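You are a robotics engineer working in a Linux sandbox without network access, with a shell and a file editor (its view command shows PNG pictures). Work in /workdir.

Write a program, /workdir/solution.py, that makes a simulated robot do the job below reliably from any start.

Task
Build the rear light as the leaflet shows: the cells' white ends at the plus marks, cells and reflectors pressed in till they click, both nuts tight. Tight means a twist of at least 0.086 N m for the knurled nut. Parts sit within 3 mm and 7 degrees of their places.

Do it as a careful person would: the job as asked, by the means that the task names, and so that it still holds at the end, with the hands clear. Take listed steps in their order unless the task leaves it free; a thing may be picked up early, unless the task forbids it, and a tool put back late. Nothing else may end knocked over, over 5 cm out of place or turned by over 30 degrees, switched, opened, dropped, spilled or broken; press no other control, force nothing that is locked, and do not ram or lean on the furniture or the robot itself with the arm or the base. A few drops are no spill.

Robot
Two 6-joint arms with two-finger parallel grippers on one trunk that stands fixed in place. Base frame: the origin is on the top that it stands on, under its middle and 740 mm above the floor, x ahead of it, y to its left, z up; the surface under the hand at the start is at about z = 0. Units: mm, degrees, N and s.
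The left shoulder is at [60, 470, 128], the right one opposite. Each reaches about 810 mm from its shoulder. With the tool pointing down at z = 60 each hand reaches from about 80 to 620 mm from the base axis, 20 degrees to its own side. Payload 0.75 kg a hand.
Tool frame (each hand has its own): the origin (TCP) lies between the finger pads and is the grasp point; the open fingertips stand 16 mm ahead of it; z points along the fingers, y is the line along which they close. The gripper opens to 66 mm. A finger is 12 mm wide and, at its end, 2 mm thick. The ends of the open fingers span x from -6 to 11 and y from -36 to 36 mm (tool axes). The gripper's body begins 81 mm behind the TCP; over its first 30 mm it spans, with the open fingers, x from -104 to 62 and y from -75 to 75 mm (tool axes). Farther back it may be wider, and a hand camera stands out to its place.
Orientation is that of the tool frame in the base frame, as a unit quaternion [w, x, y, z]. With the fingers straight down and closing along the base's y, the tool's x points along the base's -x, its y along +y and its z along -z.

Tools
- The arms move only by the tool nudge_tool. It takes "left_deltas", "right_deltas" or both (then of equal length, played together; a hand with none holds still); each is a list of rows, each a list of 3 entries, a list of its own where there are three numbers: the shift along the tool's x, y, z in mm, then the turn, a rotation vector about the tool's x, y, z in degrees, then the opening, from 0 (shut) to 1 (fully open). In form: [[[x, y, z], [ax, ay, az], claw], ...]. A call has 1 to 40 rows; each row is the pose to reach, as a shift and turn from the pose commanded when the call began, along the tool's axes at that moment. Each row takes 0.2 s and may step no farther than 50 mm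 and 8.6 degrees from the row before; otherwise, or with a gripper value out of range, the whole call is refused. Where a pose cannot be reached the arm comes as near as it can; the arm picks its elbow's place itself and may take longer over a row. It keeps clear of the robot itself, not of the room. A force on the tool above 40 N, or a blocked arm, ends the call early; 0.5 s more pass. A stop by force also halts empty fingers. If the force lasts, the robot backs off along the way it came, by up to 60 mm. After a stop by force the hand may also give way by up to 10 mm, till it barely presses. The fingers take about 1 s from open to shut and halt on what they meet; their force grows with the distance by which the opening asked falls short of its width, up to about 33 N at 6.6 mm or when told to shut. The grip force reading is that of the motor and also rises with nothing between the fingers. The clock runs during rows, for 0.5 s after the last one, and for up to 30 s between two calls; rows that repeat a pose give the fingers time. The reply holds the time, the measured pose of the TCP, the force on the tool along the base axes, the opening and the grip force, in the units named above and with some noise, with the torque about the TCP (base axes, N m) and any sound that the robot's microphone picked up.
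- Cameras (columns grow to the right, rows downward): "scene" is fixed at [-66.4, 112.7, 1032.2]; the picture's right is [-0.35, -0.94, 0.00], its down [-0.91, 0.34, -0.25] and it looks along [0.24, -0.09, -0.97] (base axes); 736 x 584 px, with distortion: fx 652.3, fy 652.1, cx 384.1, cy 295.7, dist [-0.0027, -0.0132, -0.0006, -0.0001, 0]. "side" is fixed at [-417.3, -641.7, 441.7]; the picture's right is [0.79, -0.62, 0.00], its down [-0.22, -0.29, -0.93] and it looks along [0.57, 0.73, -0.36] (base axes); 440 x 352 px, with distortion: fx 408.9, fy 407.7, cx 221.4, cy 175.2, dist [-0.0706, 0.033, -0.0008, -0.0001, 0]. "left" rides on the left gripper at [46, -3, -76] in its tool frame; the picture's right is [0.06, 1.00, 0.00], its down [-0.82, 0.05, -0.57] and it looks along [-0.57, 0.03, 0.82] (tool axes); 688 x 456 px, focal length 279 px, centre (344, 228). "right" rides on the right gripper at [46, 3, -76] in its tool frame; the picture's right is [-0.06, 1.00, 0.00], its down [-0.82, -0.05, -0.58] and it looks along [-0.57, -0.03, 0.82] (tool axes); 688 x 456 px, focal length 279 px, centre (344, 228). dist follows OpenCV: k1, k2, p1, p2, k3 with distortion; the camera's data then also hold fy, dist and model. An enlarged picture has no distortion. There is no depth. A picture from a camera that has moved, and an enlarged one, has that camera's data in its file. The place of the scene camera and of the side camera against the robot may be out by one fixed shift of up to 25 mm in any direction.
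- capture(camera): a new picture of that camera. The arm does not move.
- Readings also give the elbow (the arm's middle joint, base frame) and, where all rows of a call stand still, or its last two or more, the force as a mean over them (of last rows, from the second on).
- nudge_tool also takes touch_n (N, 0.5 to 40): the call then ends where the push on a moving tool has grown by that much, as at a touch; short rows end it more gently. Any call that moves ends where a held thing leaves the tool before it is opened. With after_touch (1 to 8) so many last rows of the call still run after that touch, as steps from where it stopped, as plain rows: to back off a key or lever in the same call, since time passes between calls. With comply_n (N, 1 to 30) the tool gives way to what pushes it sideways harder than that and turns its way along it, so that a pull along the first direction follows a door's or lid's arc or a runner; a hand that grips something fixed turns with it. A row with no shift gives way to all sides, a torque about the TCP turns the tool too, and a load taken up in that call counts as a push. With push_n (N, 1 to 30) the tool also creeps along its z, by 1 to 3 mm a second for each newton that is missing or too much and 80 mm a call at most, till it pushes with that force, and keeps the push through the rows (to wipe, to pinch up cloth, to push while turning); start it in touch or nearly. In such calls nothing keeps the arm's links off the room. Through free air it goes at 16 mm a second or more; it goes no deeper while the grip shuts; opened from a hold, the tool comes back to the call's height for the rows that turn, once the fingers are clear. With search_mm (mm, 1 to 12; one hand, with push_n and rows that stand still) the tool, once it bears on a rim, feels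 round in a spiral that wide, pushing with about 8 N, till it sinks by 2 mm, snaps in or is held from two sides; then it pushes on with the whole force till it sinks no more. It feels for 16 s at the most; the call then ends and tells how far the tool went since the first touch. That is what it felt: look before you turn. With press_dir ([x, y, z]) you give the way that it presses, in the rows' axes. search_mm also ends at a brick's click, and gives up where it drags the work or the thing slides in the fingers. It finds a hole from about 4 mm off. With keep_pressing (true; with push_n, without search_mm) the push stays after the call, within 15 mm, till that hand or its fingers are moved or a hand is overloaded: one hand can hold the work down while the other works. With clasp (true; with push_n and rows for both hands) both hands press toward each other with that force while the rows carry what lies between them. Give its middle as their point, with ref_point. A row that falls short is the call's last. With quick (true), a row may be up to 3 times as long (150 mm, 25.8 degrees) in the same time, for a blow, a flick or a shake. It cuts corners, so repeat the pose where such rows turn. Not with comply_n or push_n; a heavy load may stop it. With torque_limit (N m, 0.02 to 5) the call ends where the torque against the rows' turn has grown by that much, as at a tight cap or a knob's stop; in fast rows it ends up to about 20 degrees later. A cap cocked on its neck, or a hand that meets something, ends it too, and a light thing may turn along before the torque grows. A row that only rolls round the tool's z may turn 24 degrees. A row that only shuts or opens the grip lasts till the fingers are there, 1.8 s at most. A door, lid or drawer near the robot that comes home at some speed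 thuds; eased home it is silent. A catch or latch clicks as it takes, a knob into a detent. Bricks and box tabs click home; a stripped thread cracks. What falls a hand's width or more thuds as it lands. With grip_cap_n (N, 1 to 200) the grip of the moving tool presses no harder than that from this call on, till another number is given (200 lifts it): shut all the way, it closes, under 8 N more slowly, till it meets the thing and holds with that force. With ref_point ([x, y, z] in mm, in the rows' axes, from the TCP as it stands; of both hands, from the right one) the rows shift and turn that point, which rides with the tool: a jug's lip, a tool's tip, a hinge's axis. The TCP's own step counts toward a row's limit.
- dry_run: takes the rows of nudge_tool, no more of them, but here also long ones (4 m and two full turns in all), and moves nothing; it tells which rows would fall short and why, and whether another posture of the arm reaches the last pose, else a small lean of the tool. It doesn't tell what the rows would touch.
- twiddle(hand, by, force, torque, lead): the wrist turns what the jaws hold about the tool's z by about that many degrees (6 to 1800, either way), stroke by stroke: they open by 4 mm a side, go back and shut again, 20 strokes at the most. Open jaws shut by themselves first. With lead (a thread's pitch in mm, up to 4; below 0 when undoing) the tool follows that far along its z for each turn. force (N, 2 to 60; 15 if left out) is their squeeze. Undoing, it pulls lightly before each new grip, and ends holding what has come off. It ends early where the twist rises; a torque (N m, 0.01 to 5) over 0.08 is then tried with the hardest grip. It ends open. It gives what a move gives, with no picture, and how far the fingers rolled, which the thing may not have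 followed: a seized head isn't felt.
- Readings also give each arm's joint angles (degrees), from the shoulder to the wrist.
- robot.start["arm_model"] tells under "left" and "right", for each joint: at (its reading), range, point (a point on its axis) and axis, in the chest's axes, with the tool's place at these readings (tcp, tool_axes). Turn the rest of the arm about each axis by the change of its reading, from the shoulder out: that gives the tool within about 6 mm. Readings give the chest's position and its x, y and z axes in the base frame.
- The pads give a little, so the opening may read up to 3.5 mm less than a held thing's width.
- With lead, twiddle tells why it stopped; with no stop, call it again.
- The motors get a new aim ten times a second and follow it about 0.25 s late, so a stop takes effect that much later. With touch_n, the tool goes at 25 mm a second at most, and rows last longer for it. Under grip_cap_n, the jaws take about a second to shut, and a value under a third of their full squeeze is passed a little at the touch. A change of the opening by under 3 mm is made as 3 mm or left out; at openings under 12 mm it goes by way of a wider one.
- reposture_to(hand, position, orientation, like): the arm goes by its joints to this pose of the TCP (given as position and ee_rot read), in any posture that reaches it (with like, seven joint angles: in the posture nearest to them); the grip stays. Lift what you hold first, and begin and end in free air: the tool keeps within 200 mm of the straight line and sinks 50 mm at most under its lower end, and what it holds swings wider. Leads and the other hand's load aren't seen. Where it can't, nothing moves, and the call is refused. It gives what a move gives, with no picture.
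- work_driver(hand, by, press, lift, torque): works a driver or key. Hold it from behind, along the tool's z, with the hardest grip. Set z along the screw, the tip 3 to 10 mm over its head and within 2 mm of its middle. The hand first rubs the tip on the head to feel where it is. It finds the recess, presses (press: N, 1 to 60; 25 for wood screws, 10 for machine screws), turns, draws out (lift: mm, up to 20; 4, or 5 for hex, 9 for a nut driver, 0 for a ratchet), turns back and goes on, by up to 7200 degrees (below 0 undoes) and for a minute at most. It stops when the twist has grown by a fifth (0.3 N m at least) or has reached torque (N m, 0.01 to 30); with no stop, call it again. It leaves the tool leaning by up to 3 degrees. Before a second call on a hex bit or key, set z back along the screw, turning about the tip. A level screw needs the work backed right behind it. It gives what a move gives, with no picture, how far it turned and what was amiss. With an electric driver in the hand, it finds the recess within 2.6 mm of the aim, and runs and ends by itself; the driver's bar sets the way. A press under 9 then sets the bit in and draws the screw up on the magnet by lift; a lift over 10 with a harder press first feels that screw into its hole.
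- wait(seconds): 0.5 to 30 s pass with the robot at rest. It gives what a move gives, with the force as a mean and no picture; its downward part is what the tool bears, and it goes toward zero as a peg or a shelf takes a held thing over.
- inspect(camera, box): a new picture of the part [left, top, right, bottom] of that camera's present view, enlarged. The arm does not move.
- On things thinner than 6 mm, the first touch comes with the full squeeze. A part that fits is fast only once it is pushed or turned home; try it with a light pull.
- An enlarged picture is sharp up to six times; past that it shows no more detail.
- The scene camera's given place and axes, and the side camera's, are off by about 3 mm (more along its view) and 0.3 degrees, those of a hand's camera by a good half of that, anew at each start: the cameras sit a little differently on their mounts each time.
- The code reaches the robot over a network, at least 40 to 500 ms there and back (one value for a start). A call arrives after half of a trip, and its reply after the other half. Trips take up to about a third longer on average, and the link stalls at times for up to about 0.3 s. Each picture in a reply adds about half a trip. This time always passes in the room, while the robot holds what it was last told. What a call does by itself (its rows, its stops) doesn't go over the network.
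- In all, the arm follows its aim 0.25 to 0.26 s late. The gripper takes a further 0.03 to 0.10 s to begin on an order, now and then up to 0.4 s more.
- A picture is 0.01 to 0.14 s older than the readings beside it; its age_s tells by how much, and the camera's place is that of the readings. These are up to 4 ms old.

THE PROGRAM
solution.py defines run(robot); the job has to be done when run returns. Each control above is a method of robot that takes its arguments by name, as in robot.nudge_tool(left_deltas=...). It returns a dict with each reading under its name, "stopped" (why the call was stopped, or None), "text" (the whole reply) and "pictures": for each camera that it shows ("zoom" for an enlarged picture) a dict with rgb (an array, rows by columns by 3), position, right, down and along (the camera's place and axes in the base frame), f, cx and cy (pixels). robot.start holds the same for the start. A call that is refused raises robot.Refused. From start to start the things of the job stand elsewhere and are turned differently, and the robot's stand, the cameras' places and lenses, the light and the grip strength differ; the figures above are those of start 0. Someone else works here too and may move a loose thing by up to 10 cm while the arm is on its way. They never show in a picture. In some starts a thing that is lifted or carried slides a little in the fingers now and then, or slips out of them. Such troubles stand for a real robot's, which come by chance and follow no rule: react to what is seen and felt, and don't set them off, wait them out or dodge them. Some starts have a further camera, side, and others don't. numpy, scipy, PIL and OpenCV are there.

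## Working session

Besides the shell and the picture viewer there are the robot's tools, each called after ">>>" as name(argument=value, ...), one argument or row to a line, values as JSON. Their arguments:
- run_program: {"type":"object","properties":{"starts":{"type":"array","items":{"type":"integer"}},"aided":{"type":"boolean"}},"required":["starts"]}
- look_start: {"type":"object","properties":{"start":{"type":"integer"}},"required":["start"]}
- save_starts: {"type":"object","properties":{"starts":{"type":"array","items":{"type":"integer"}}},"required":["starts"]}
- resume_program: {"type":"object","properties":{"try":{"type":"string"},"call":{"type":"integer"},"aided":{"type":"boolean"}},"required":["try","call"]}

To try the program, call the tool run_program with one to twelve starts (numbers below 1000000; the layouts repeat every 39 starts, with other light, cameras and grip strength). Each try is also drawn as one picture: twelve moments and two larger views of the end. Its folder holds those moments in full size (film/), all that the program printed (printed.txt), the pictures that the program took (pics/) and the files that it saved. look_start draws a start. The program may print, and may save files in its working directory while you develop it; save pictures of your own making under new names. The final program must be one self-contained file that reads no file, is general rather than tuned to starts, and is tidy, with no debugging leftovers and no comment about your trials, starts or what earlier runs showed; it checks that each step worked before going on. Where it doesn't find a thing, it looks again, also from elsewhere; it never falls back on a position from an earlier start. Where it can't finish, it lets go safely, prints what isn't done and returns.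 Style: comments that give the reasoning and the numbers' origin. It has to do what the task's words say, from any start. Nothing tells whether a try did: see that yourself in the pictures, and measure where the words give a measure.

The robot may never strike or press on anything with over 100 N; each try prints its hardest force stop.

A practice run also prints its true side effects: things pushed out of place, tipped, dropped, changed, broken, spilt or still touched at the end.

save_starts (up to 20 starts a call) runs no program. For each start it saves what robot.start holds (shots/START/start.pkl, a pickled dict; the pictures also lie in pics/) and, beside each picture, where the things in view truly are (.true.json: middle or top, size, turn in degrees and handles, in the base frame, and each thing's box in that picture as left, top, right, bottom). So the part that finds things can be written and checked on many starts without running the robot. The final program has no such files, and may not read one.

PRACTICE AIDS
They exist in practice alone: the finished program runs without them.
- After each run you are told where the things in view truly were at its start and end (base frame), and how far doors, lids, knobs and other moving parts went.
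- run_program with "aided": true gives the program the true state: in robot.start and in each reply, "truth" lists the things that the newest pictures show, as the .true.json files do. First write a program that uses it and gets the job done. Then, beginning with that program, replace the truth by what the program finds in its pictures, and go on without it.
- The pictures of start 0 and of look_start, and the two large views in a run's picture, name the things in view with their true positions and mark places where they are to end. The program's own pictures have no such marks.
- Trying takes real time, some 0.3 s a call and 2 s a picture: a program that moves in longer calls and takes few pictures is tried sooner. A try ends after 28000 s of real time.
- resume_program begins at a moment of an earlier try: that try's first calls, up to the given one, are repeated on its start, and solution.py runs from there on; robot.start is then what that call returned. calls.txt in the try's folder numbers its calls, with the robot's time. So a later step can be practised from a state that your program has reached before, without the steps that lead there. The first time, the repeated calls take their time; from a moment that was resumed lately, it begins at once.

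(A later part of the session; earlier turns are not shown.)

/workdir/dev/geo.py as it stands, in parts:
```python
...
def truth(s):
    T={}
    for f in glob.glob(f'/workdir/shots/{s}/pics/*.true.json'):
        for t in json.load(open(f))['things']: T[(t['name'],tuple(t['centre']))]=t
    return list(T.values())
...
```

```bash
cd /workdir && cat dev/shapes_p.py dev/geo.py dev/sv0.py dev/x_collect.py dev/build.py dev/mo.py
```

```text
exec(open('/workdir/src/a_base.py').read()); exec(open('/workdir/src/b_vision.py').read())
from types import SimpleNamespace as NS
def hexagon(x,y,r,a0=0): 
    t=(np.arange(6)*60+a0)*DEG; return np.c_[x+r*np.cos(t),y+r*np.sin(t)]
PH=dict(plx=55,ply=105,plz=12,plr=1.2,bx=45,by=95,bz=15.5,br=5.5,lx=17.3,ly=38,lw=4.7,lz=31,cx=12,cy0=73.5,cy1=88,cz=31,cr=.7,hx=29,hy=72,hz=36.3,hr=.7,sy=61.5,sr=2.5,sz=65,st=1.5,px=12,pa=3.3,pw=1.1,mx=-12,mw=2.8,mh=1.1,gx=16,gy=11,gr=2,gz=40,tx=26,tz=40.5,hb=24)
def holder(d,extra=True):
    d=NS(**d); S=Shape()
    S.border(rectangle(0,0,d.plx,d.ply),d.plz,OUTLINE,BLUE,d.plr,count=30)
    S.border(rectangle(0,0,d.hx,d.hy),d.hz,OUTLINE,DARK,d.hr,count=24)
    for s in (1,-1):
        for t in (1,-1):
            S.border(hexagon(d.bx*t,d.by*s,d.br),d.bz,OUTLINE,LIGHT,.3,count=3); S.solid((d.bx*t,d.by*s),5,5,12,15.5)
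            for u in (1,-1): S.solid((t*19.5,s*38+u*9.1),3,1.5,26,37.5)
            S.solid((t*26,s*38),.5,5,26,40.5); S.solid((t*28,0),1,72,26,36.3)
        S.solid((0,s*71),29,1,26,36.3); S.solid((0,s*61.5),2.6,2.6,26,65); S.solid((0,s*61.5),5,5,26,35); S.solid((0,s*81),12,7.5,12,31); S.solid((0,s*81),5,5,31,34); S.solid((16,s*11),2,2,26,40)
        S.border(rectangle(0,s*d.ly,d.lx,d.lw),d.lz,MARK,LIGHT,count=12)
        S.border(rectangle(d.mx,s*d.ly,d.mh,d.mw),d.lz,MARK,DARK,count=2)
        a,w=d.pa,d.pw
        S.border(np.array([(a,-w),(a,w),(w,w),(w,a),(-w,a),(-w,w),(-a,w),(-a,-w),(-w,-w),(-w,-a),(w,-a),(w,-w)])+[d.px,s*d.ly],d.lz,MARK,RED,count=1)
        S.border(rectangle(0,s*(d.cy0+d.cy1)/2,d.cx,(d.cy1-d.cy0)/2),d.cz,OUTLINE,LIGHT,d.cr,count=8)
        S.flanks((0,s*d.sy,42),(0,s*d.sy,63),d.sr,ANY,count=12)
        S.ring(np.array([0,s*d.sy,d.sz]),d.st,EZ,OUTLINE,ANY,count=10)
        S.flanks((d.gx,s*d.gy,30),(d.gx,s*d.gy,37),d.gr,DARK,count=5)
    S.solid((0,0),29,72,12,26)
    return S
def draw(shape,T,view,others=(),img=None,scale=1):
    if img is None:
        img=(255*(view.rgb[:,:,::-1]/255.)**.7).astype(np.uint8); img[view.clear==0,2]=np.maximum(img[view.clear==0,2],70); img=cv2.resize(img,None,fx=scale,fy=scale,interpolation=cv2.INTER_CUBIC)
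    places,pixels,normals,tones,_=visible_edges(shape,T,view,others)
    if len(places):
        o,q=find_edges(view,pixels,normals,tones,2)
        for p,a,b in zip(pixels,o,q):
            cv2.circle(img,tuple(np.round(((p+.5)*scale-.5)*8).astype(int)),9,(0,255,0) if abs(a)<1.2 and b>.25 else (255,0,255),-1,cv2.LINE_AA,3)
    return img
def montage(ims,nc,out,sc=1):
    ims=[cv2.resize(i,(int(688*sc),int(456*sc)),interpolation=cv2.INTER_AREA) for i in ims]
    while len(ims)%nc: ims.append(ims[0]*0)
    cv2.imwrite(out,np.vstack([np.hstack(ims[k:k+nc]) for k in range(0,len(ims),nc)]))
def bundle(make,D,fixed,items,rounds=(8,5,3,2,2),prior=1.0,others=lambda i:()):
    """items: list of [T, views, (optional make kwargs)]"""
    D=dict(D); ks=[k for k in D if k not in fixed]; D0=dict(D); nk=len(ks)
    for width in rounds:
        rows=[];es=[];qs=[]
        for i,it in enumerate(items):
            T,views=it[:2]; kw=it[2] if len(it)>2 else {}
            S=make(D,**kw); eye=inverse(T)[:3,3]; base=S.seen_from(eye)[0]
            dP=[(make({**D,k:D[k]+.01},**kw).seen_from(eye)[0]-base)/.01 for k in ks]
            for v in views:
                places,pixels,normals,tones,idx=visible_edges(S,T,v,others(i))
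                if not len(idx): continue
                o,q=find_edges(v,pixels,normals,tones,width); sl=pixel_slopes(v,T,places,normals)
                J=np.zeros((len(idx),nk+6*len(items))); J[:,nk+6*i:nk+6*i+6]=sl
                for j in range(nk): J[:,j]=((dP[j][idx]@T[:3,:3].T)*sl[:,:3]).sum(1)
                rows.append(J);es.append(o);qs.append(q)
        J=np.vstack(rows);e=np.concatenate(es);q=np.concatenate(qs); st=np.zeros(J.shape[1]); pr=np.r_[np.full(nk,1/prior**2),np.full(6*len(items),.02)]
        z=np.r_[[D[k]-D0[k] for k in ks],np.zeros(6*len(items))]
        for sc in np.geomspace(max(width*.5,1),max(width*.15,.6),5):
            w=q/(1+((e-J@st)/sc)**2)**2; H=J.T@(J*w[:,None])+np.diag(pr); st=np.linalg.solve(H,J.T@(w*e)-pr*z)
        for j,k in enumerate(ks): D[k]+=st[j]
        for i,it in enumerate(items): it[0]=displaced(it[0],st[nk+6*i:nk+6*i+6])
        r=e-J@st; print(width,'agree',((abs(r)<1.2)&(q>.25)).mean().round(2),'med',np.median(abs(r[q>.25])).round(2))
    sd=np.sqrt(np.diag(np.linalg.inv(H)))
    print(' '.join(f'{k}={D[k]:.2f}({sd[j]:.2f})' for j,k in enumerate(ks)))
    return D
def mount(sg):
    R=np.array([[.0599*sg,.9982,0],[-.8168,.049*sg,-.5748],[-.5737,.0344*sg,.8183]]).T; u,s,v=np.linalg.svd(R)
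    return pose((46.5,-2.75*sg,-76.1),u@v)
PF=dict(x1=6,x0=-5,y0=0,zt=16,bx=-8,by=0,ox=14,oy=22,tx=6,ty=2,px=0)
def fingers(d,w=66):
    d=NS(**d); S=Shape()
    for s in (1,-1):
        f=lambda x,y,z:(x,s*(w/2+y),z)
        if w>3:
            S.line(f(d.x1,d.y0,d.zt),f(d.x0,d.y0,d.zt),-s*EY,-s*EY,MARK,DARK,count=10)
            S.line(f(d.x0,d.y0,d.zt),f(d.bx,d.by,-25),-s*EY,-EX,MARK,DARK,count=24)
        S.line(f(d.tx,d.ty,d.zt),f(d.ox,d.oy,-20),EX,EZ,MARK,DARK,count=24)
    S.points[:,6:9]=-EZ
    return S
PB=dict(hx=23,hy=17,z=8,r=.4,zg=6.4,gx=16,gy=11,gr=2.7,lr=4.5,lz=12,lt=3.3,dr=2.6,dz=14,c1x=-18,c1y=10,c1a=2.5,c1b=4,c2x=-18,c2y=-10,c2a=2.5,c2b=3.5,cz=9,lx=0,z0=0)
def uprights(S,hx,hy,z0,z1,tone,r,count=None):
    for a in(1,-1):
        for b in(1,-1): S.line((a*(hx-r),b*(hy-r),z0),(a*(hx-r),b*(hy-r),z1),a*EX,b*EY,OUTLINE,tone,r,count)
def board(d):
    d=NS(**d);S=Shape()
    S.border(rectangle(0,0,d.hx,d.hy),d.z,OUTLINE,GREEN,d.r,count=20)
    c=rectangle(0,0,d.hx,d.hy)
    for a,b in zip(c,np.roll(c,-1,0)):
        a,b=np.r_[a,d.zg],np.r_[b,d.zg]; S.line(a,b,unit(np.cross(b-a,EZ)),-EZ,MARK,GREEN,count=20)
    S.border(c,d.z0,OUTLINE,ANY,.4,-EZ,count=14)
    for s in(1,-1): S.ring(np.array([d.gx,s*d.gy,d.z]),d.gr,EZ,OUTLINE,ANY,count=16,hole=True)
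    S.flanks((d.lx,0,8.5),(d.lx,0,11),d.lr,PALE,count=3); S.ring(np.array([d.lx,0,d.z]),d.lr,-EZ,OUTLINE,PALE,count=20)
    S.ring(np.array([d.lx,0,d.lz]),d.lr,EZ,OUTLINE,PALE,count=20)
    S.border(rectangle(d.c1x,d.c1y,d.c1a,d.c1b),d.cz,OUTLINE,DARK,count=4);S.border(rectangle(d.c2x,d.c2y,d.c2a,d.c2b),d.cz,OUTLINE,DARK,count=4)
    return S
PR=dict(hx=22,hy=14.5,z=10,r=.6,zb=3,bx=22,by=14.5,z0=0)
def reflector(d):
    d=NS(**d);S=Shape()
    S.border(rectangle(0,0,d.hx,d.hy),d.z,OUTLINE,RED,d.r,count=20); c=rectangle(0,0,d.hx,d.hy)
    for a,b in zip(c,np.roll(c,-1,0)):
        a,b=np.r_[a,d.zb],np.r_[b,d.zb]; S.line(a,b,unit(np.cross(b-a,EZ)),-EZ,MARK,PALE,count=20)
    S.border(rectangle(0,0,d.bx,d.by),d.z0,OUTLINE,DARK,.5,-EZ,count=20); uprights(S,d.hx,d.hy,4,9,RED,.6,4)
    return S
PC=dict(hx=29,hy=72,z=20,r=.7,sy=61,sr=3.2,lr=12,fy=32,fa=24,fb=16.5,fz=22,ia=22.5,ib=15,z0=0)
def cover(d):
    d=NS(**d);S=Shape()
    S.border(rectangle(0,0,d.hx,d.hy),d.z,OUTLINE,RED,d.r,count=30);S.border(rectangle(0,0,d.hx,d.hy),d.z0,OUTLINE,RED,.3,-EZ,count=30); uprights(S,d.hx,d.hy,1,19,RED,.6,8)
    S.ring(np.array([0,0,d.z]),d.lr,EZ,MARK,ANY,count=30)
    for s in(1,-1):
        S.ring(np.array([0,s*d.sy,d.z]),d.sr,EZ,OUTLINE,ANY,count=16,hole=True)
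        S.border(rectangle(0,s*d.fy,d.fa,d.fb),d.fz,OUTLINE,ANY,count=14)
        S.border(rectangle(0,s*d.fy,d.ia,d.ib)[::-1],d.fz,OUTLINE,ANY,count=14)
    return S
PN=dict(R=8.7,z=11,h=2.6,z0=0,Rs=8.9,Rb=8.7)
def nut(d):
    d=NS(**d);S=Shape()
    S.ring(EZ*d.z,d.R,EZ,OUTLINE,YELLOW,count=60);S.ring(EZ*d.z0,d.Rb,-EZ,OUTLINE,YELLOW,count=60);S.flanks(EZ*.5,EZ*10.5,d.Rs,YELLOW,10);S.ring(EZ*d.z,d.h,EZ,MARK,LIGHT,count=30,hole=True)
    return S
PU=dict(R=12,z=10.5,ri=11,z0=0)
def cup(d):
    d=NS(**d);S=Shape()
    S.ring(EZ*d.z,d.R,EZ,MARK,ANY,count=50);S.ring(EZ*d.z,d.ri,EZ,MARK,ANY,count=40,hole=True);S.ring(EZ*d.z0,d.R,-EZ,OUTLINE,ANY,count=40);S.flanks(EZ*.5,EZ*10,d.R,ANY,6)
    return S
PE=dict(R=7,a=-25,b=25,w=15,r=.6,Rw=7)
def xring(S,x,size,face,kind,tone,radius=0,count=30,band=False):
    t=(np.arange(count)[:,None]+.5)*2*np.pi/count; out=np.cos(t)*EY+np.sin(t)*EZ
    if band: S.add(EX*x+out*size,np.cross(EX,out),out,face,0,MARK,tone)
    else: S.add(EX*x-face*radius+out*(size-radius),np.cross(EX,out),face,out,radius,kind,tone)
def cell(d):
    d=NS(**d);S=Shape()
    S.flanks(EX*-24,EX*14,d.R,TEAL,24);S.flanks(EX*16,EX*23,d.Rw,LIGHT,6)
    xring(S,d.a,d.R,-EX,OUTLINE,TEAL,d.r);xring(S,d.b,d.Rw,EX,OUTLINE,LIGHT,d.r);xring(S,d.w,d.R,EX,MARK,TEAL,band=True)
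    return S
PH.update(plr=1.2,bx=44,by=94,bz=16.2,br=5.75,lx=17.08,lw=4.65,lz=30.7,cx=11.6,cy0=72.6,cy1=87.7,cz=31.2,cr=.4,hz=36.1,hr=.5,sy=61,sz=64.7,px=13.3,pa=3.3,pw=1.14,mx=-13.1,mw=2.73,mh=.85)
PF.update(x1=8.5,x0=-1.2,y0=0.05,zt=16.2,bx=-15.7,by=3.9,ox=15.3,oy=18.4,tx=8.5,ty=1.65)
def finger_outlines(w,M):
    out=[]
    for s in(1,-1):
        P=np.array([(10,-1,18),(10,3,18),(17,19,-20),(17,90,-20),(-60,90,-20),(-75,6,-45),(-17,2.6,-25),(-2.2,-1,16.2)])
        out.append(carry(inverse(M),(P+[0,w/2,0])*[1,s,1]))
    return out
import numpy as np, cv2, json, pickle, glob
from scipy.spatial.transform import Rotation as Rot
def camR(p): 
    R=np.array([p['right'],p['down'],p['along']],float).T
    u,s,v=np.linalg.svd(R); return u@v
def ray(p,uv):
    uv=np.atleast_2d(np.array(uv,float))
    K=np.array([[p['f'],0,p['cx']],[0,p.get('fy',p['f']),p['cy']],[0,0,1]])
    n=cv2.undistortPoints(uv.reshape(-1,1,2),K,np.array(p.get('dist',[0]*5),float)).reshape(-1,2)
    return np.c_[n,np.ones(len(n))]@camR(p).T
def onz(p,uv,z):
    d=ray(p,uv); o=np.array(p['position']); return o+d*((z-o[2])/d[:,2])[:,None]
def proj(p,X):
    X=np.atleast_2d(X); c=(X-np.array(p['position']))@camR(p)
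    K=np.array([[p['f'],0,p['cx']],[0,p.get('fy',p['f']),p['cy']],[0,0,1]])
    return cv2.projectPoints(c.astype(float),np.zeros(3),np.zeros(3),K,np.array(p.get('dist',[0]*5),float))[0].reshape(-1,2)
def truth(s):
    T={}
    for f in glob.glob(f'/workdir/shots/{s}/pics/*.true.json'):
        for t in json.load(open(f))['things']: T[(t['name'],tuple(t['centre']))]=t
    return list(T.values())
def start(s): return pickle.load(open(f'/workdir/shots/{s}/start.pkl','rb'))
def load(png):
    p=json.load(open(png[:-4]+'.json')); p['rgb']=cv2.imread(png)[:,:,::-1].copy(); return p
import glob,sys,geo,pickle,time
for f in sorted(glob.glob('/workdir/src/[a-d]*.py')): exec(open(f).read())
np.set_printoptions(linewidth=200,suppress=True,precision=2)
def tiles(run): return [geo.load(f) for f in sorted(glob.glob(f'/workdir/runs/{run}/pics/*zoom.png'))]
def top(pics,s=1.0):
    ys,xs=np.meshgrid(np.arange(500,-560,-s),np.arange(650,-90,-s)); P=np.stack([xs,ys,np.full(xs.shape,5.)],-1); out=np.zeros(xs.shape+(3,),np.uint8)
    for p in pics:
        v=View(p); px=v.project(carry(inverse(v.pose),P)); ok=v.shows(px,1); out[ok]=v.colours(px)[ok]
    return out
if __name__=='__main__':
    ims=[]
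    for s in sys.argv[1:]:
        T=tiles(f'013_start{s}'); print(s,len(T),T[0]['rgb'].shape,T[0]['f'],T[0]['position'],[(round(t['f']),round(t['cx']),round(t['cy'])) for t in T][:3]); im=top(T,1.35)[:,:,::-1].copy(); cv2.putText(im,s,(5,25),0,1,(0,255,255),2); ims.append(im)
    cv2.imwrite('a.png',np.vstack([np.hstack(ims[k:k+2]) for k in range(0,len(ims),2)]))

import pickle
def scene_tiles(robot):
    whole = robot.start["pictures"]["scene"]; view = View(whole)
    xs, ys = np.meshgrid(np.linspace(-70, 630, 36), np.linspace(-550, 490, 53))
    pts = carry(inverse(view.pose), np.c_[xs.ravel(), ys.ravel(), np.zeros(xs.size)])
    px = view.project(pts); px = px[((px >= 0) & (px < view.size)).all(1)]
    zoom = np.clip(np.median(pts[:, 2]) / view.f / 0.6, 2, 5)
    size = np.round(view.size / zoom); low, high = px.min(0), px.max(0)
    n = np.ceil((high - low - 8) / (size - 8)).astype(int)
    for x in np.linspace(low[0], high[0] - size[0], n[0]):
        for y in np.linspace(low[1], high[1] - size[1], n[1]):
            c = np.floor([x, y])
            if ((px > c + 4) & (px < c + size - 4)).all(1).sum() > 8:
                robot.inspect(camera="scene", box=[int(v) for v in (*c, *(c + size))])
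def run(robot):
    arms = [Arm(robot, n) for n in ("left", "right")]
    for a in arms:
        a.get_in_step()
        z = max(a.tool[2, 3], 250)
        a.go(pose((300, 420 * a.side, z), DOWN), pose((306, 642 * a.side, 250), DOWN))
        print(a.name, a.tool[:3, 3].round(1), a.reply["stopped"])
    robot.capture(camera="scene")
    scene_tiles(robot)
import sys,glob
# usage: build.py out files...
open(sys.argv[1],'w').write(''.join(open(f).read() for f in sys.argv[2:]))
import cv2,sys,numpy as np,glob
# usage: mo.py out ncols scale files...
out,nc,sc=sys.argv[1],int(sys.argv[2]),float(sys.argv[3])
ims=[]
for f in sys.argv[4:]:
    i=cv2.imread(f); 
    i=(255*(i/255.)**0.7).astype(np.uint8)
    i=cv2.resize(i,(int(688*sc),int(688*sc*i.shape[0]/i.shape[1])),interpolation=cv2.INTER_AREA); cv2.putText(i,f.split('/')[-1][:-4],(4,14),0,.45,(0,255,255),1); ims.append(i)
H=max(i.shape[0] for i in ims); ims=[np.pad(i,((0,H-i.shape[0]),(0,0),(0,0))) for i in ims]
while len(ims)%nc: ims.append(ims[0]*0)
cv2.imwrite(out,np.vstack([np.hstack(ims[k:k+nc]) for k in range(0,len(ims),nc)]))
```

```bash
cd /workdir && ls runs runs/014_start20/pics runs/006_start5/pics start0/pics && python3 dev/mo.py dev/a.png 2 1 $(ls runs/014_start20/pics/*zoom.png | awk 'NR%2==1') && cat dev/x_grip.py; cd dev && python3 -c "
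import geo
for t in geo.truth(0): print(t)
"
```

```text
runs:
002_start1
004_start5
005_start5
006_start5
007_start12
007_start29
007_start5
008_start12
009_start12
009_start29
010_start12
010_start29
011_start12
012_start12
013_start0
013_start1
013_start10
013_start14
013_start15
013_start17
013_start18
013_start20
013_start27
013_start3
013_start7
013_start8
014_start20

runs/006_start5/pics:
000_left.json
000_left.png
000_right.json
000_right.png
000_scene.json
000_scene.png
000_side.json
000_side.png
005_left.json
005_left.png
006_zoom.json
006_zoom.png
010_left.json
010_left.png
011_zoom.json
011_zoom.png
016_left.json
016_left.png
017_zoom.json
017_zoom.png
021_left.json
021_left.png
022_zoom.json
022_zoom.png
028_left.json
028_left.png
029_zoom.json
029_zoom.png
033_left.json
033_left.png
034_zoom.json
034_zoom.png
039_left.json
039_left.png
040_zoom.json
040_zoom.png
048_right.json
048_right.png
049_zoom.json
049_zoom.png
054_right.json
054_right.png
055_zoom.json
055_zoom.png
060_right.json
060_right.png
061_zoom.json
061_zoom.png
065_right.json
065_right.png
066_zoom.json
066_zoom.png
071_right.json
071_right.png
072_zoom.json
072_zoom.png
077_right.json
077_right.png
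078_zoom.json
078_zoom.png
083_right.json
083_right.png
084_zoom.json
084_zoom.png
089_right.json
089_right.png
090_zoom.json
090_zoom.png
093_right.json
093_right.png
096_right.json
096_right.png
098_right.json
098_right.png
100_right.json
100_right.png
103_right.json
103_right.png
104_zoom.json
104_zoom.png

runs/014_start20/pics:
000_left.json
000_left.png
000_right.json
000_right.png
000_scene.json
000_scene.png
000_side.json
000_side.png
007_zoom.json
007_zoom.png
008_zoom.json
008_zoom.png
011_zoom.json
011_zoom.png
012_zoom.json
012_zoom.png
015_zoom.json
015_zoom.png
016_zoom.json
016_zoom.png
018_zoom.json
018_zoom.png
019_zoom.json
019_zoom.png

start0/pics:
000_left.json
000_left.png
000_right.json
000_right.png
000_scene.json
000_scene.png
000_side.json
000_side.png

import pickle
def run(robot):
    L, R = [Arm(robot, n) for n in ("left", "right")]
    for a in (L, R): a.get_in_step()
    L.go(pose((250, 330, 260), DOWN))
    L.go(pose((250, 240, 260), turn(EX * -62) @ turn(EZ * 90) @ DOWN))
    print(L.q, L.reply["stopped"])
    out = []
    for yaw in (0, -90, 180, 90):
        R.go(pose((250, -150, 200), turn(EZ * yaw) @ DOWN)); print(R.q, R.reply["stopped"])
        v = L.look([120, 0, 560, 290]); out.append((R.q.copy(), L.q.copy()))
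        robot.inspect(camera="side", box=[100, 0, 400, 240])
    pickle.dump(out, open("out.pkl", "wb"))
    # what the robot itself allows near its mast and foot
    R.go(pose((250, -150, 150), DOWN))
    for p in ((77, -25), (60, -85), (83, 13), (24, -132), (41, -330), (217, -487), (100, -40)):
        for yaw in (0, 45, 90, 135, 180, -135, -90):
            T = pose((*p, 18), turn(EZ * yaw) @ DOWN); q = joints_for(T, -1)
            if abs(q[5]) > 168: continue
            start, ps = R.rows_to([joints_for(raised(T, 100), -1), q], 1, 40)
            rows = [[(inverse(start) @ P)[:3, 3].tolist(), turn_vector((inverse(start) @ P)[:3, :3]).tolist(), .5] for P in ps][-40:]
            r = robot.dry_run(right_deltas=rows); print(p, yaw, len(rows), r["text"][:260])
    print(r.keys())
{'name': 'diode board', 'centre': [143.0, 176.0, 7.0], 'size': [34.0, 46.0, 14.0], 'yaw': 149.0, 'tilt': 0, 'foot_top_z': [0.0, 14.0]}
{'name': 'mirror cup', 'centre': [107.0, 268.0, 5.0], 'size': [24.0, 24.0, 10.0], 'yaw': -118.0, 'tilt': 0, 'foot_top_z': [0.0, 11.0]}
{'name': 'light cover', 'centre': [378.0, 87.0, 11.0], 'size': [144.0, 58.0, 22.0], 'yaw': -110.0, 'tilt': 0, 'foot_top_z': [0.0, 22.0], 'box': [208, 113, 337, 200]}
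{'name': 'battery cell', 'centre': [423.0, 218.0, 7.0], 'size': [14.0, 50.0, 14.0], 'yaw': -178.0, 'tilt': 0, 'foot_top_z': [0.0, 14.0], 'box': [360, 186, 399, 198]}
{'name': 'prism reflector', 'centre': [72.0, -161.0, 5.0], 'size': [29.0, 44.0, 10.0], 'yaw': -44.0, 'tilt': 0, 'foot_top_z': [0.0, 10.0]}
{'name': 'knurled nut', 'centre': [140.0, -108.0, 6.0], 'size': [18.0, 18.0, 11.0], 'yaw': 95.0, 'tilt': 0, 'foot_top_z': [0.0, 11.0]}
{'name': 'battery cell', 'centre': [322.0, 277.0, 13.0], 'size': [14.0, 50.0, 14.0], 'yaw': -100.0, 'tilt': 0, 'foot_top_z': [6.0, 20.0], 'box': [427, 85, 456, 136]}
{'name': 'prism reflector', 'centre': [75.0, -329.0, 5.0], 'size': [29.0, 44.0, 10.0], 'yaw': 42.0, 'tilt': 0, 'foot_top_z': [0.0, 10.0]}
{'name': 'knurled nut', 'centre': [256.0, -170.0, 6.0], 'size': [18.0, 18.0, 11.0], 'yaw': 80.0, 'tilt': 0, 'foot_top_z': [0.0, 11.0], 'box': [0, 28, 14, 49]}
{'name': 'rear light leaflet', 'centre': [588.0, 78.0, 133.0], 'size': [420.0, 193.0, 265.0], 'yaw': -95.0, 'tilt': 0, 'foot_top_z': [0.0, 265.0], 'box': [73, 229, 443, 456]}
```

View /workdir/dev/a.png

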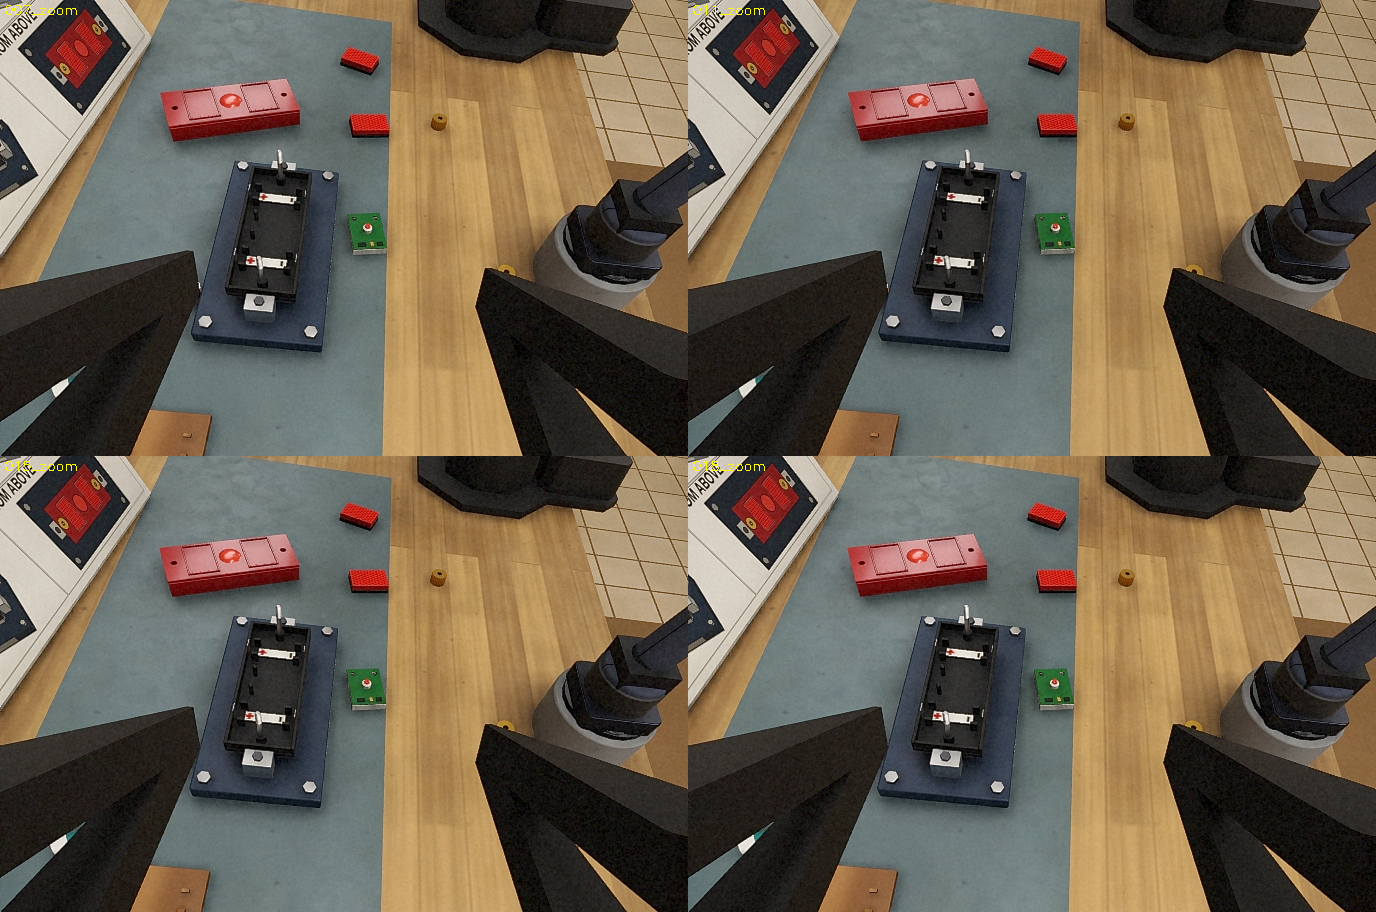

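View /workdir/start0/pics/000_scene.png

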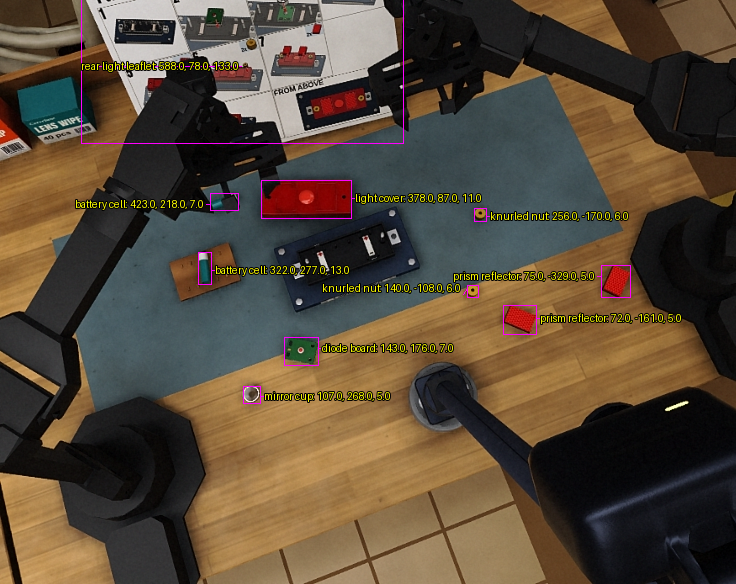

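```bash
cd /workdir && python3 dev/mo.py dev/a.png 2 1 $(ls runs/014_start20/pics/*zoom.png | awk 'NR%2==0')
```

```text
(no output)
```

View /workdir/dev/a.png

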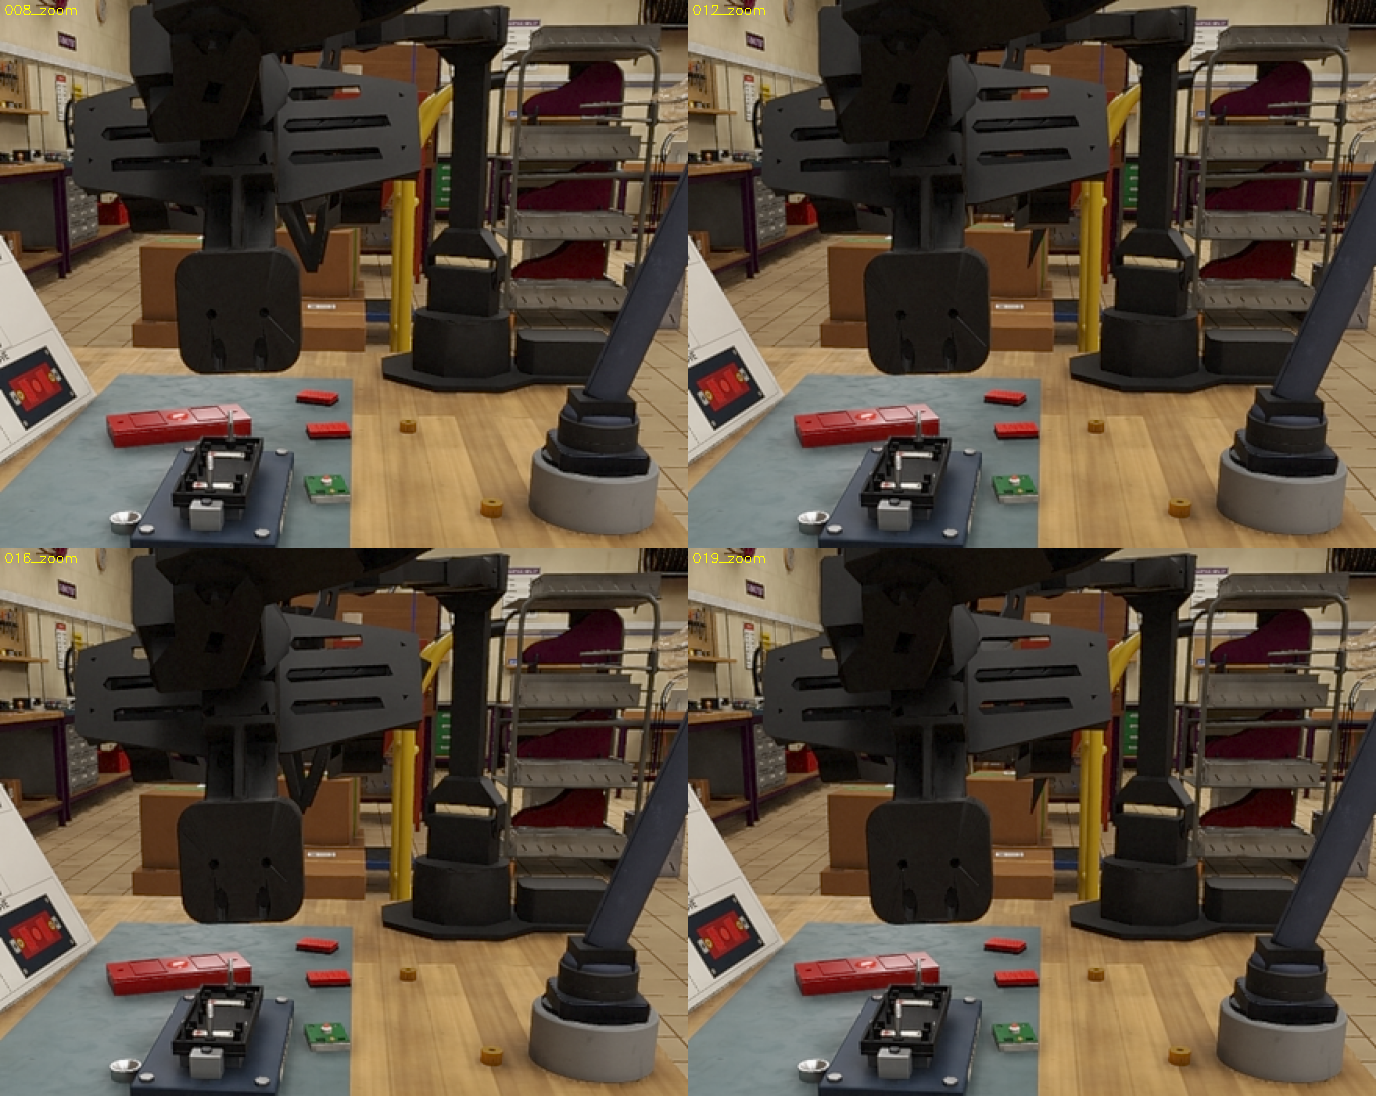

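```bash
cd /workdir && python3 dev/mo.py dev/a.png 3 .8 $(ls runs/006_start5/pics/*zoom.png | head -15); cat dev/ba2.py dev/ba3.py
```

```text
from shapes_p import *; import geo,pickle,glob,time
from scipy.optimize import least_squares
np.set_printoptions(linewidth=200,suppress=True,precision=2)
fs=sorted(glob.glob('../runs/006_start5/pics/*right.png'))[-5:]
V=[View(geo.load(f)) for f in fs]; T=inverse(mount(-1))
O={66:[(307,97),(335,198),(1088,50),(1071,155),(0,200),(258,440),(1400,113),(1197,440)],33:[(497,86),(515,190),(890,61),(883,165),(0,283),(465,440),(1400,203),(963,440)],16:[(597,81),(609,186),(789,67),(787,170),(0,352),(574,440),(1400,273),(851,440)]}
def res(x):
    r=[]
    for w,o in O.items():
        o=(np.array(o)+.5)/4-.5+[174,150]
        P=lambda X,s:V[0].project(carry(T,np.array([X[0],s*(w/2+X[1])+x[6],X[2]])))
        for k,s in((0,-1),(2,1)):
            r+=list(P(x[:3],s)-o[k])+list(P(x[3:6],s)-o[k+1])
            for a,b,pt in ((x[:3]+[0,1.5,0],[x[7],x[8],-20],o[4+k]),(x[3:6],[x[9],x[10],-25],o[5+k])):
                a,b=P(a,s),P(b,s); t=unit(b-a); r.append(t[0]*(pt-a)[1]-t[1]*(pt-a)[0])
    return np.array(r)
r=least_squares(res,[6,0,16,-5,0,16,0,14,22,-8,0]); print(r.x,abs(r.fun).max()); x=r.x
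D=dict(PF,x1=x[0],x0=x[3],y0=(x[1]+x[4])/2,zt=(x[2]+x[5])/2,bx=x[9],by=x[10],ox=x[7],oy=x[8],tx=x[0],ty=1.5+x[1])
T=T@pose((0,x[6],0))
items=[[T,[v],dict(w=w)] for v,w in zip(V,(66,49.5,33,16.5,0))]
montage([draw(fingers(D,**k),T,vs[0]) for T,vs,k in items],2,'a.png')
out=[]
for s in range(39):
    d=geo.start(s)
    for n,sg in(('left',1),('right',-1)):
        v=View(d['pictures'][n]); T0=inverse(mount(sg)); free=freedom(np.eye(4),(1.5,1.5,2),(.15,.15,.15),T0[:3,3])
        f=search(fingers(D),T0,[v],free); g=gap(inverse(f.pose),mount(sg)); out.append(np.r_[g,f.share])
        if s in(0,1,5): print(s,n,g,f.share)
out=np.array(out); print(np.median(out[::2],0),np.median(out[1::2],0),out.std(0),out[:,6].min()); print(D)
from shapes_p import *; import geo,pickle,glob,time
np.set_printoptions(linewidth=200,suppress=True,precision=2)
def pair(n): return [View(geo.load(f'../runs/006_start5/pics/{n:03d}_zoom.png')),View(geo.load(glob.glob(f'../runs/006_start5/pics/{n-1:03d}_*.png')[0]))]
ims=[]
for name,make,D,fixed,P,ns,sc in (('board',board,PB,['hx','z0'],pose((61,-161,0),yaw=76),(72,78),7),('refl',reflector,PR,['hx','z0'],pose((290,-336,0),yaw=42),(49,),6),('cover',cover,PC,['hy','z0'],pose((371,-207,0),yaw=-9),(55,61),6),('nut',nut,PN,['z','z0'],pose((196,-211,0)),(66,),7),('cup',cup,PU,['R','z0'],pose((172,-18,0)),(40,),7),('cell',cell,PE,['a','b'],pose((381,-15,7),yaw=-70),(34,22),8)):
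    items=[]
    for n in ns+(None,):
        vs=pair(n) if n else [View(geo.load(f'../runs/004_start5/pics/{sc:03d}_zoom.png'))]
        T=inverse(vs[0].pose)@P; t=time.time()
        free=np.c_[freedom(T,(8,8,3),(2,2,4),T[:3,3])]
        if name=='cell' and n==22: vs=vs[1:]
        f=search(make(D),T,vs[::-1],free); f=refine(make(D),f.pose,vs,free); print(name,n,f.share,f.count,round(time.time()-t,2)); items.append([f.pose,vs])
    D=bundle(make,D,fixed,items,(6,6,4,3,2,2,2))
    ims+=[draw(make(D),T,vs[0]) for T,vs in items[:len(ns)]]
montage(ims,3,'a.png',.75)
```

View /workdir/dev/a.png

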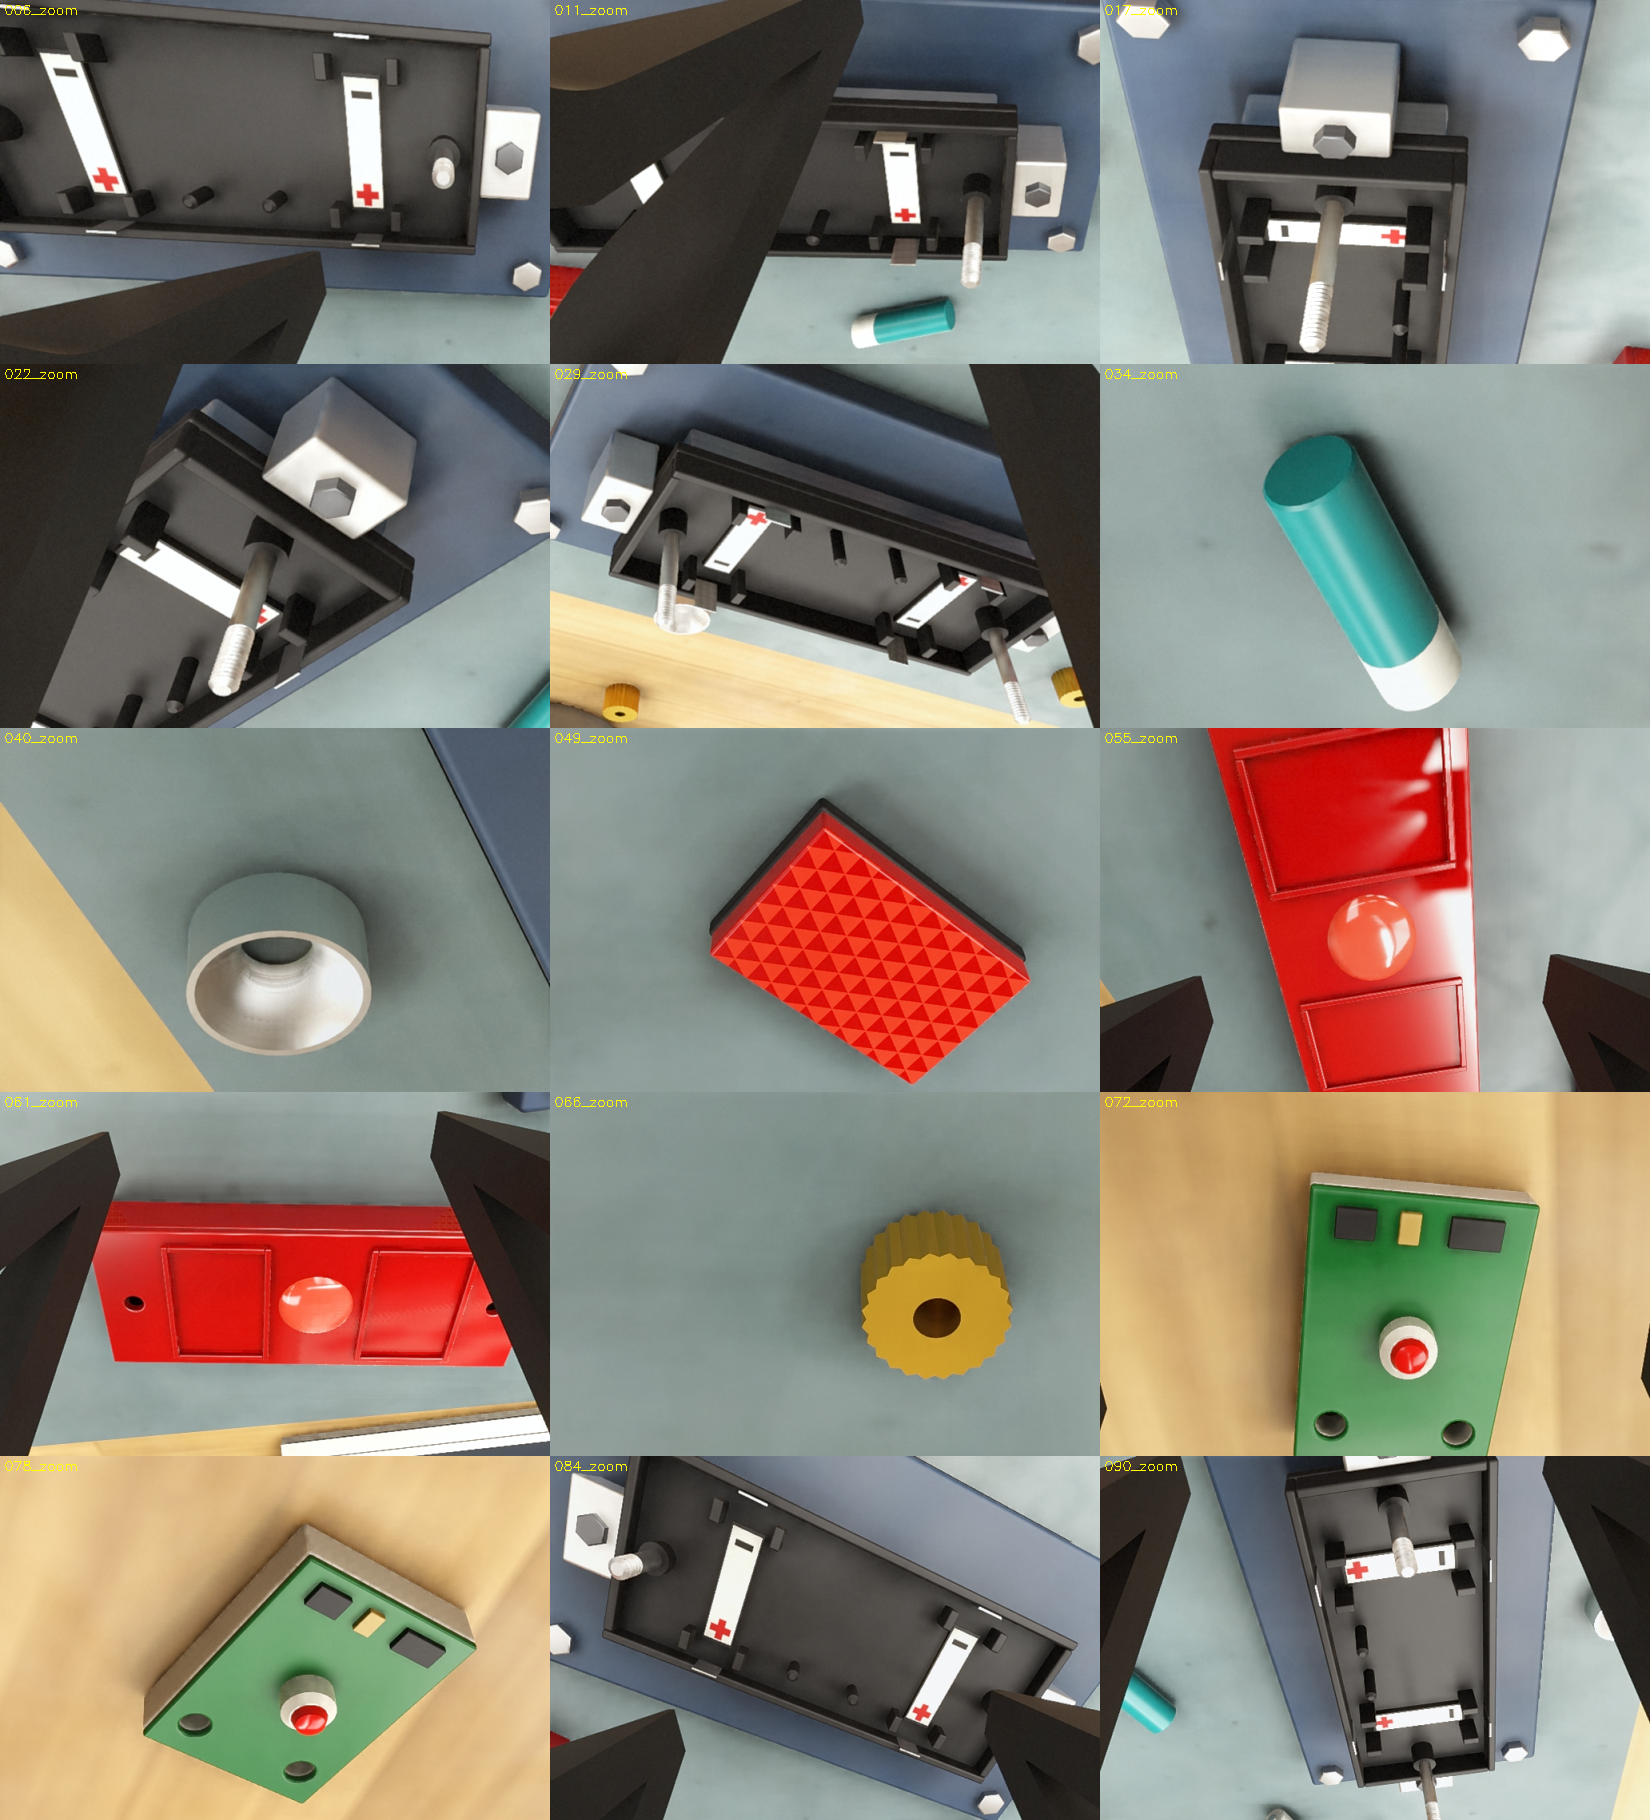

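```bash
cd /workdir/dev && python3 sv0.py 8 15 20 27
```

```text
8 9 (582, 736, 3) 1861.9 [-204.6, -116.2, 1016.8] [(1862, 1022, 804), (1866, 1023, 418), (1863, 1022, 33)]
15 9 (582, 736, 3) 1793.6 [-227.3, 221.9, 950.8] [(1794, 787, 843), (1797, 788, 478), (1795, 787, 113)]
20 9 (582, 736, 3) 1612.3 [68.6, -245.2, 927.5] [(1612, 904, 696), (1615, 904, 301), (1608, 903, -95)]
27 9 (582, 736, 3) 2427.6 [-198.4, -60.7, 1382.6] [(2428, 919, 773), (2430, 919, 392), (2427, 919, 8)]
```

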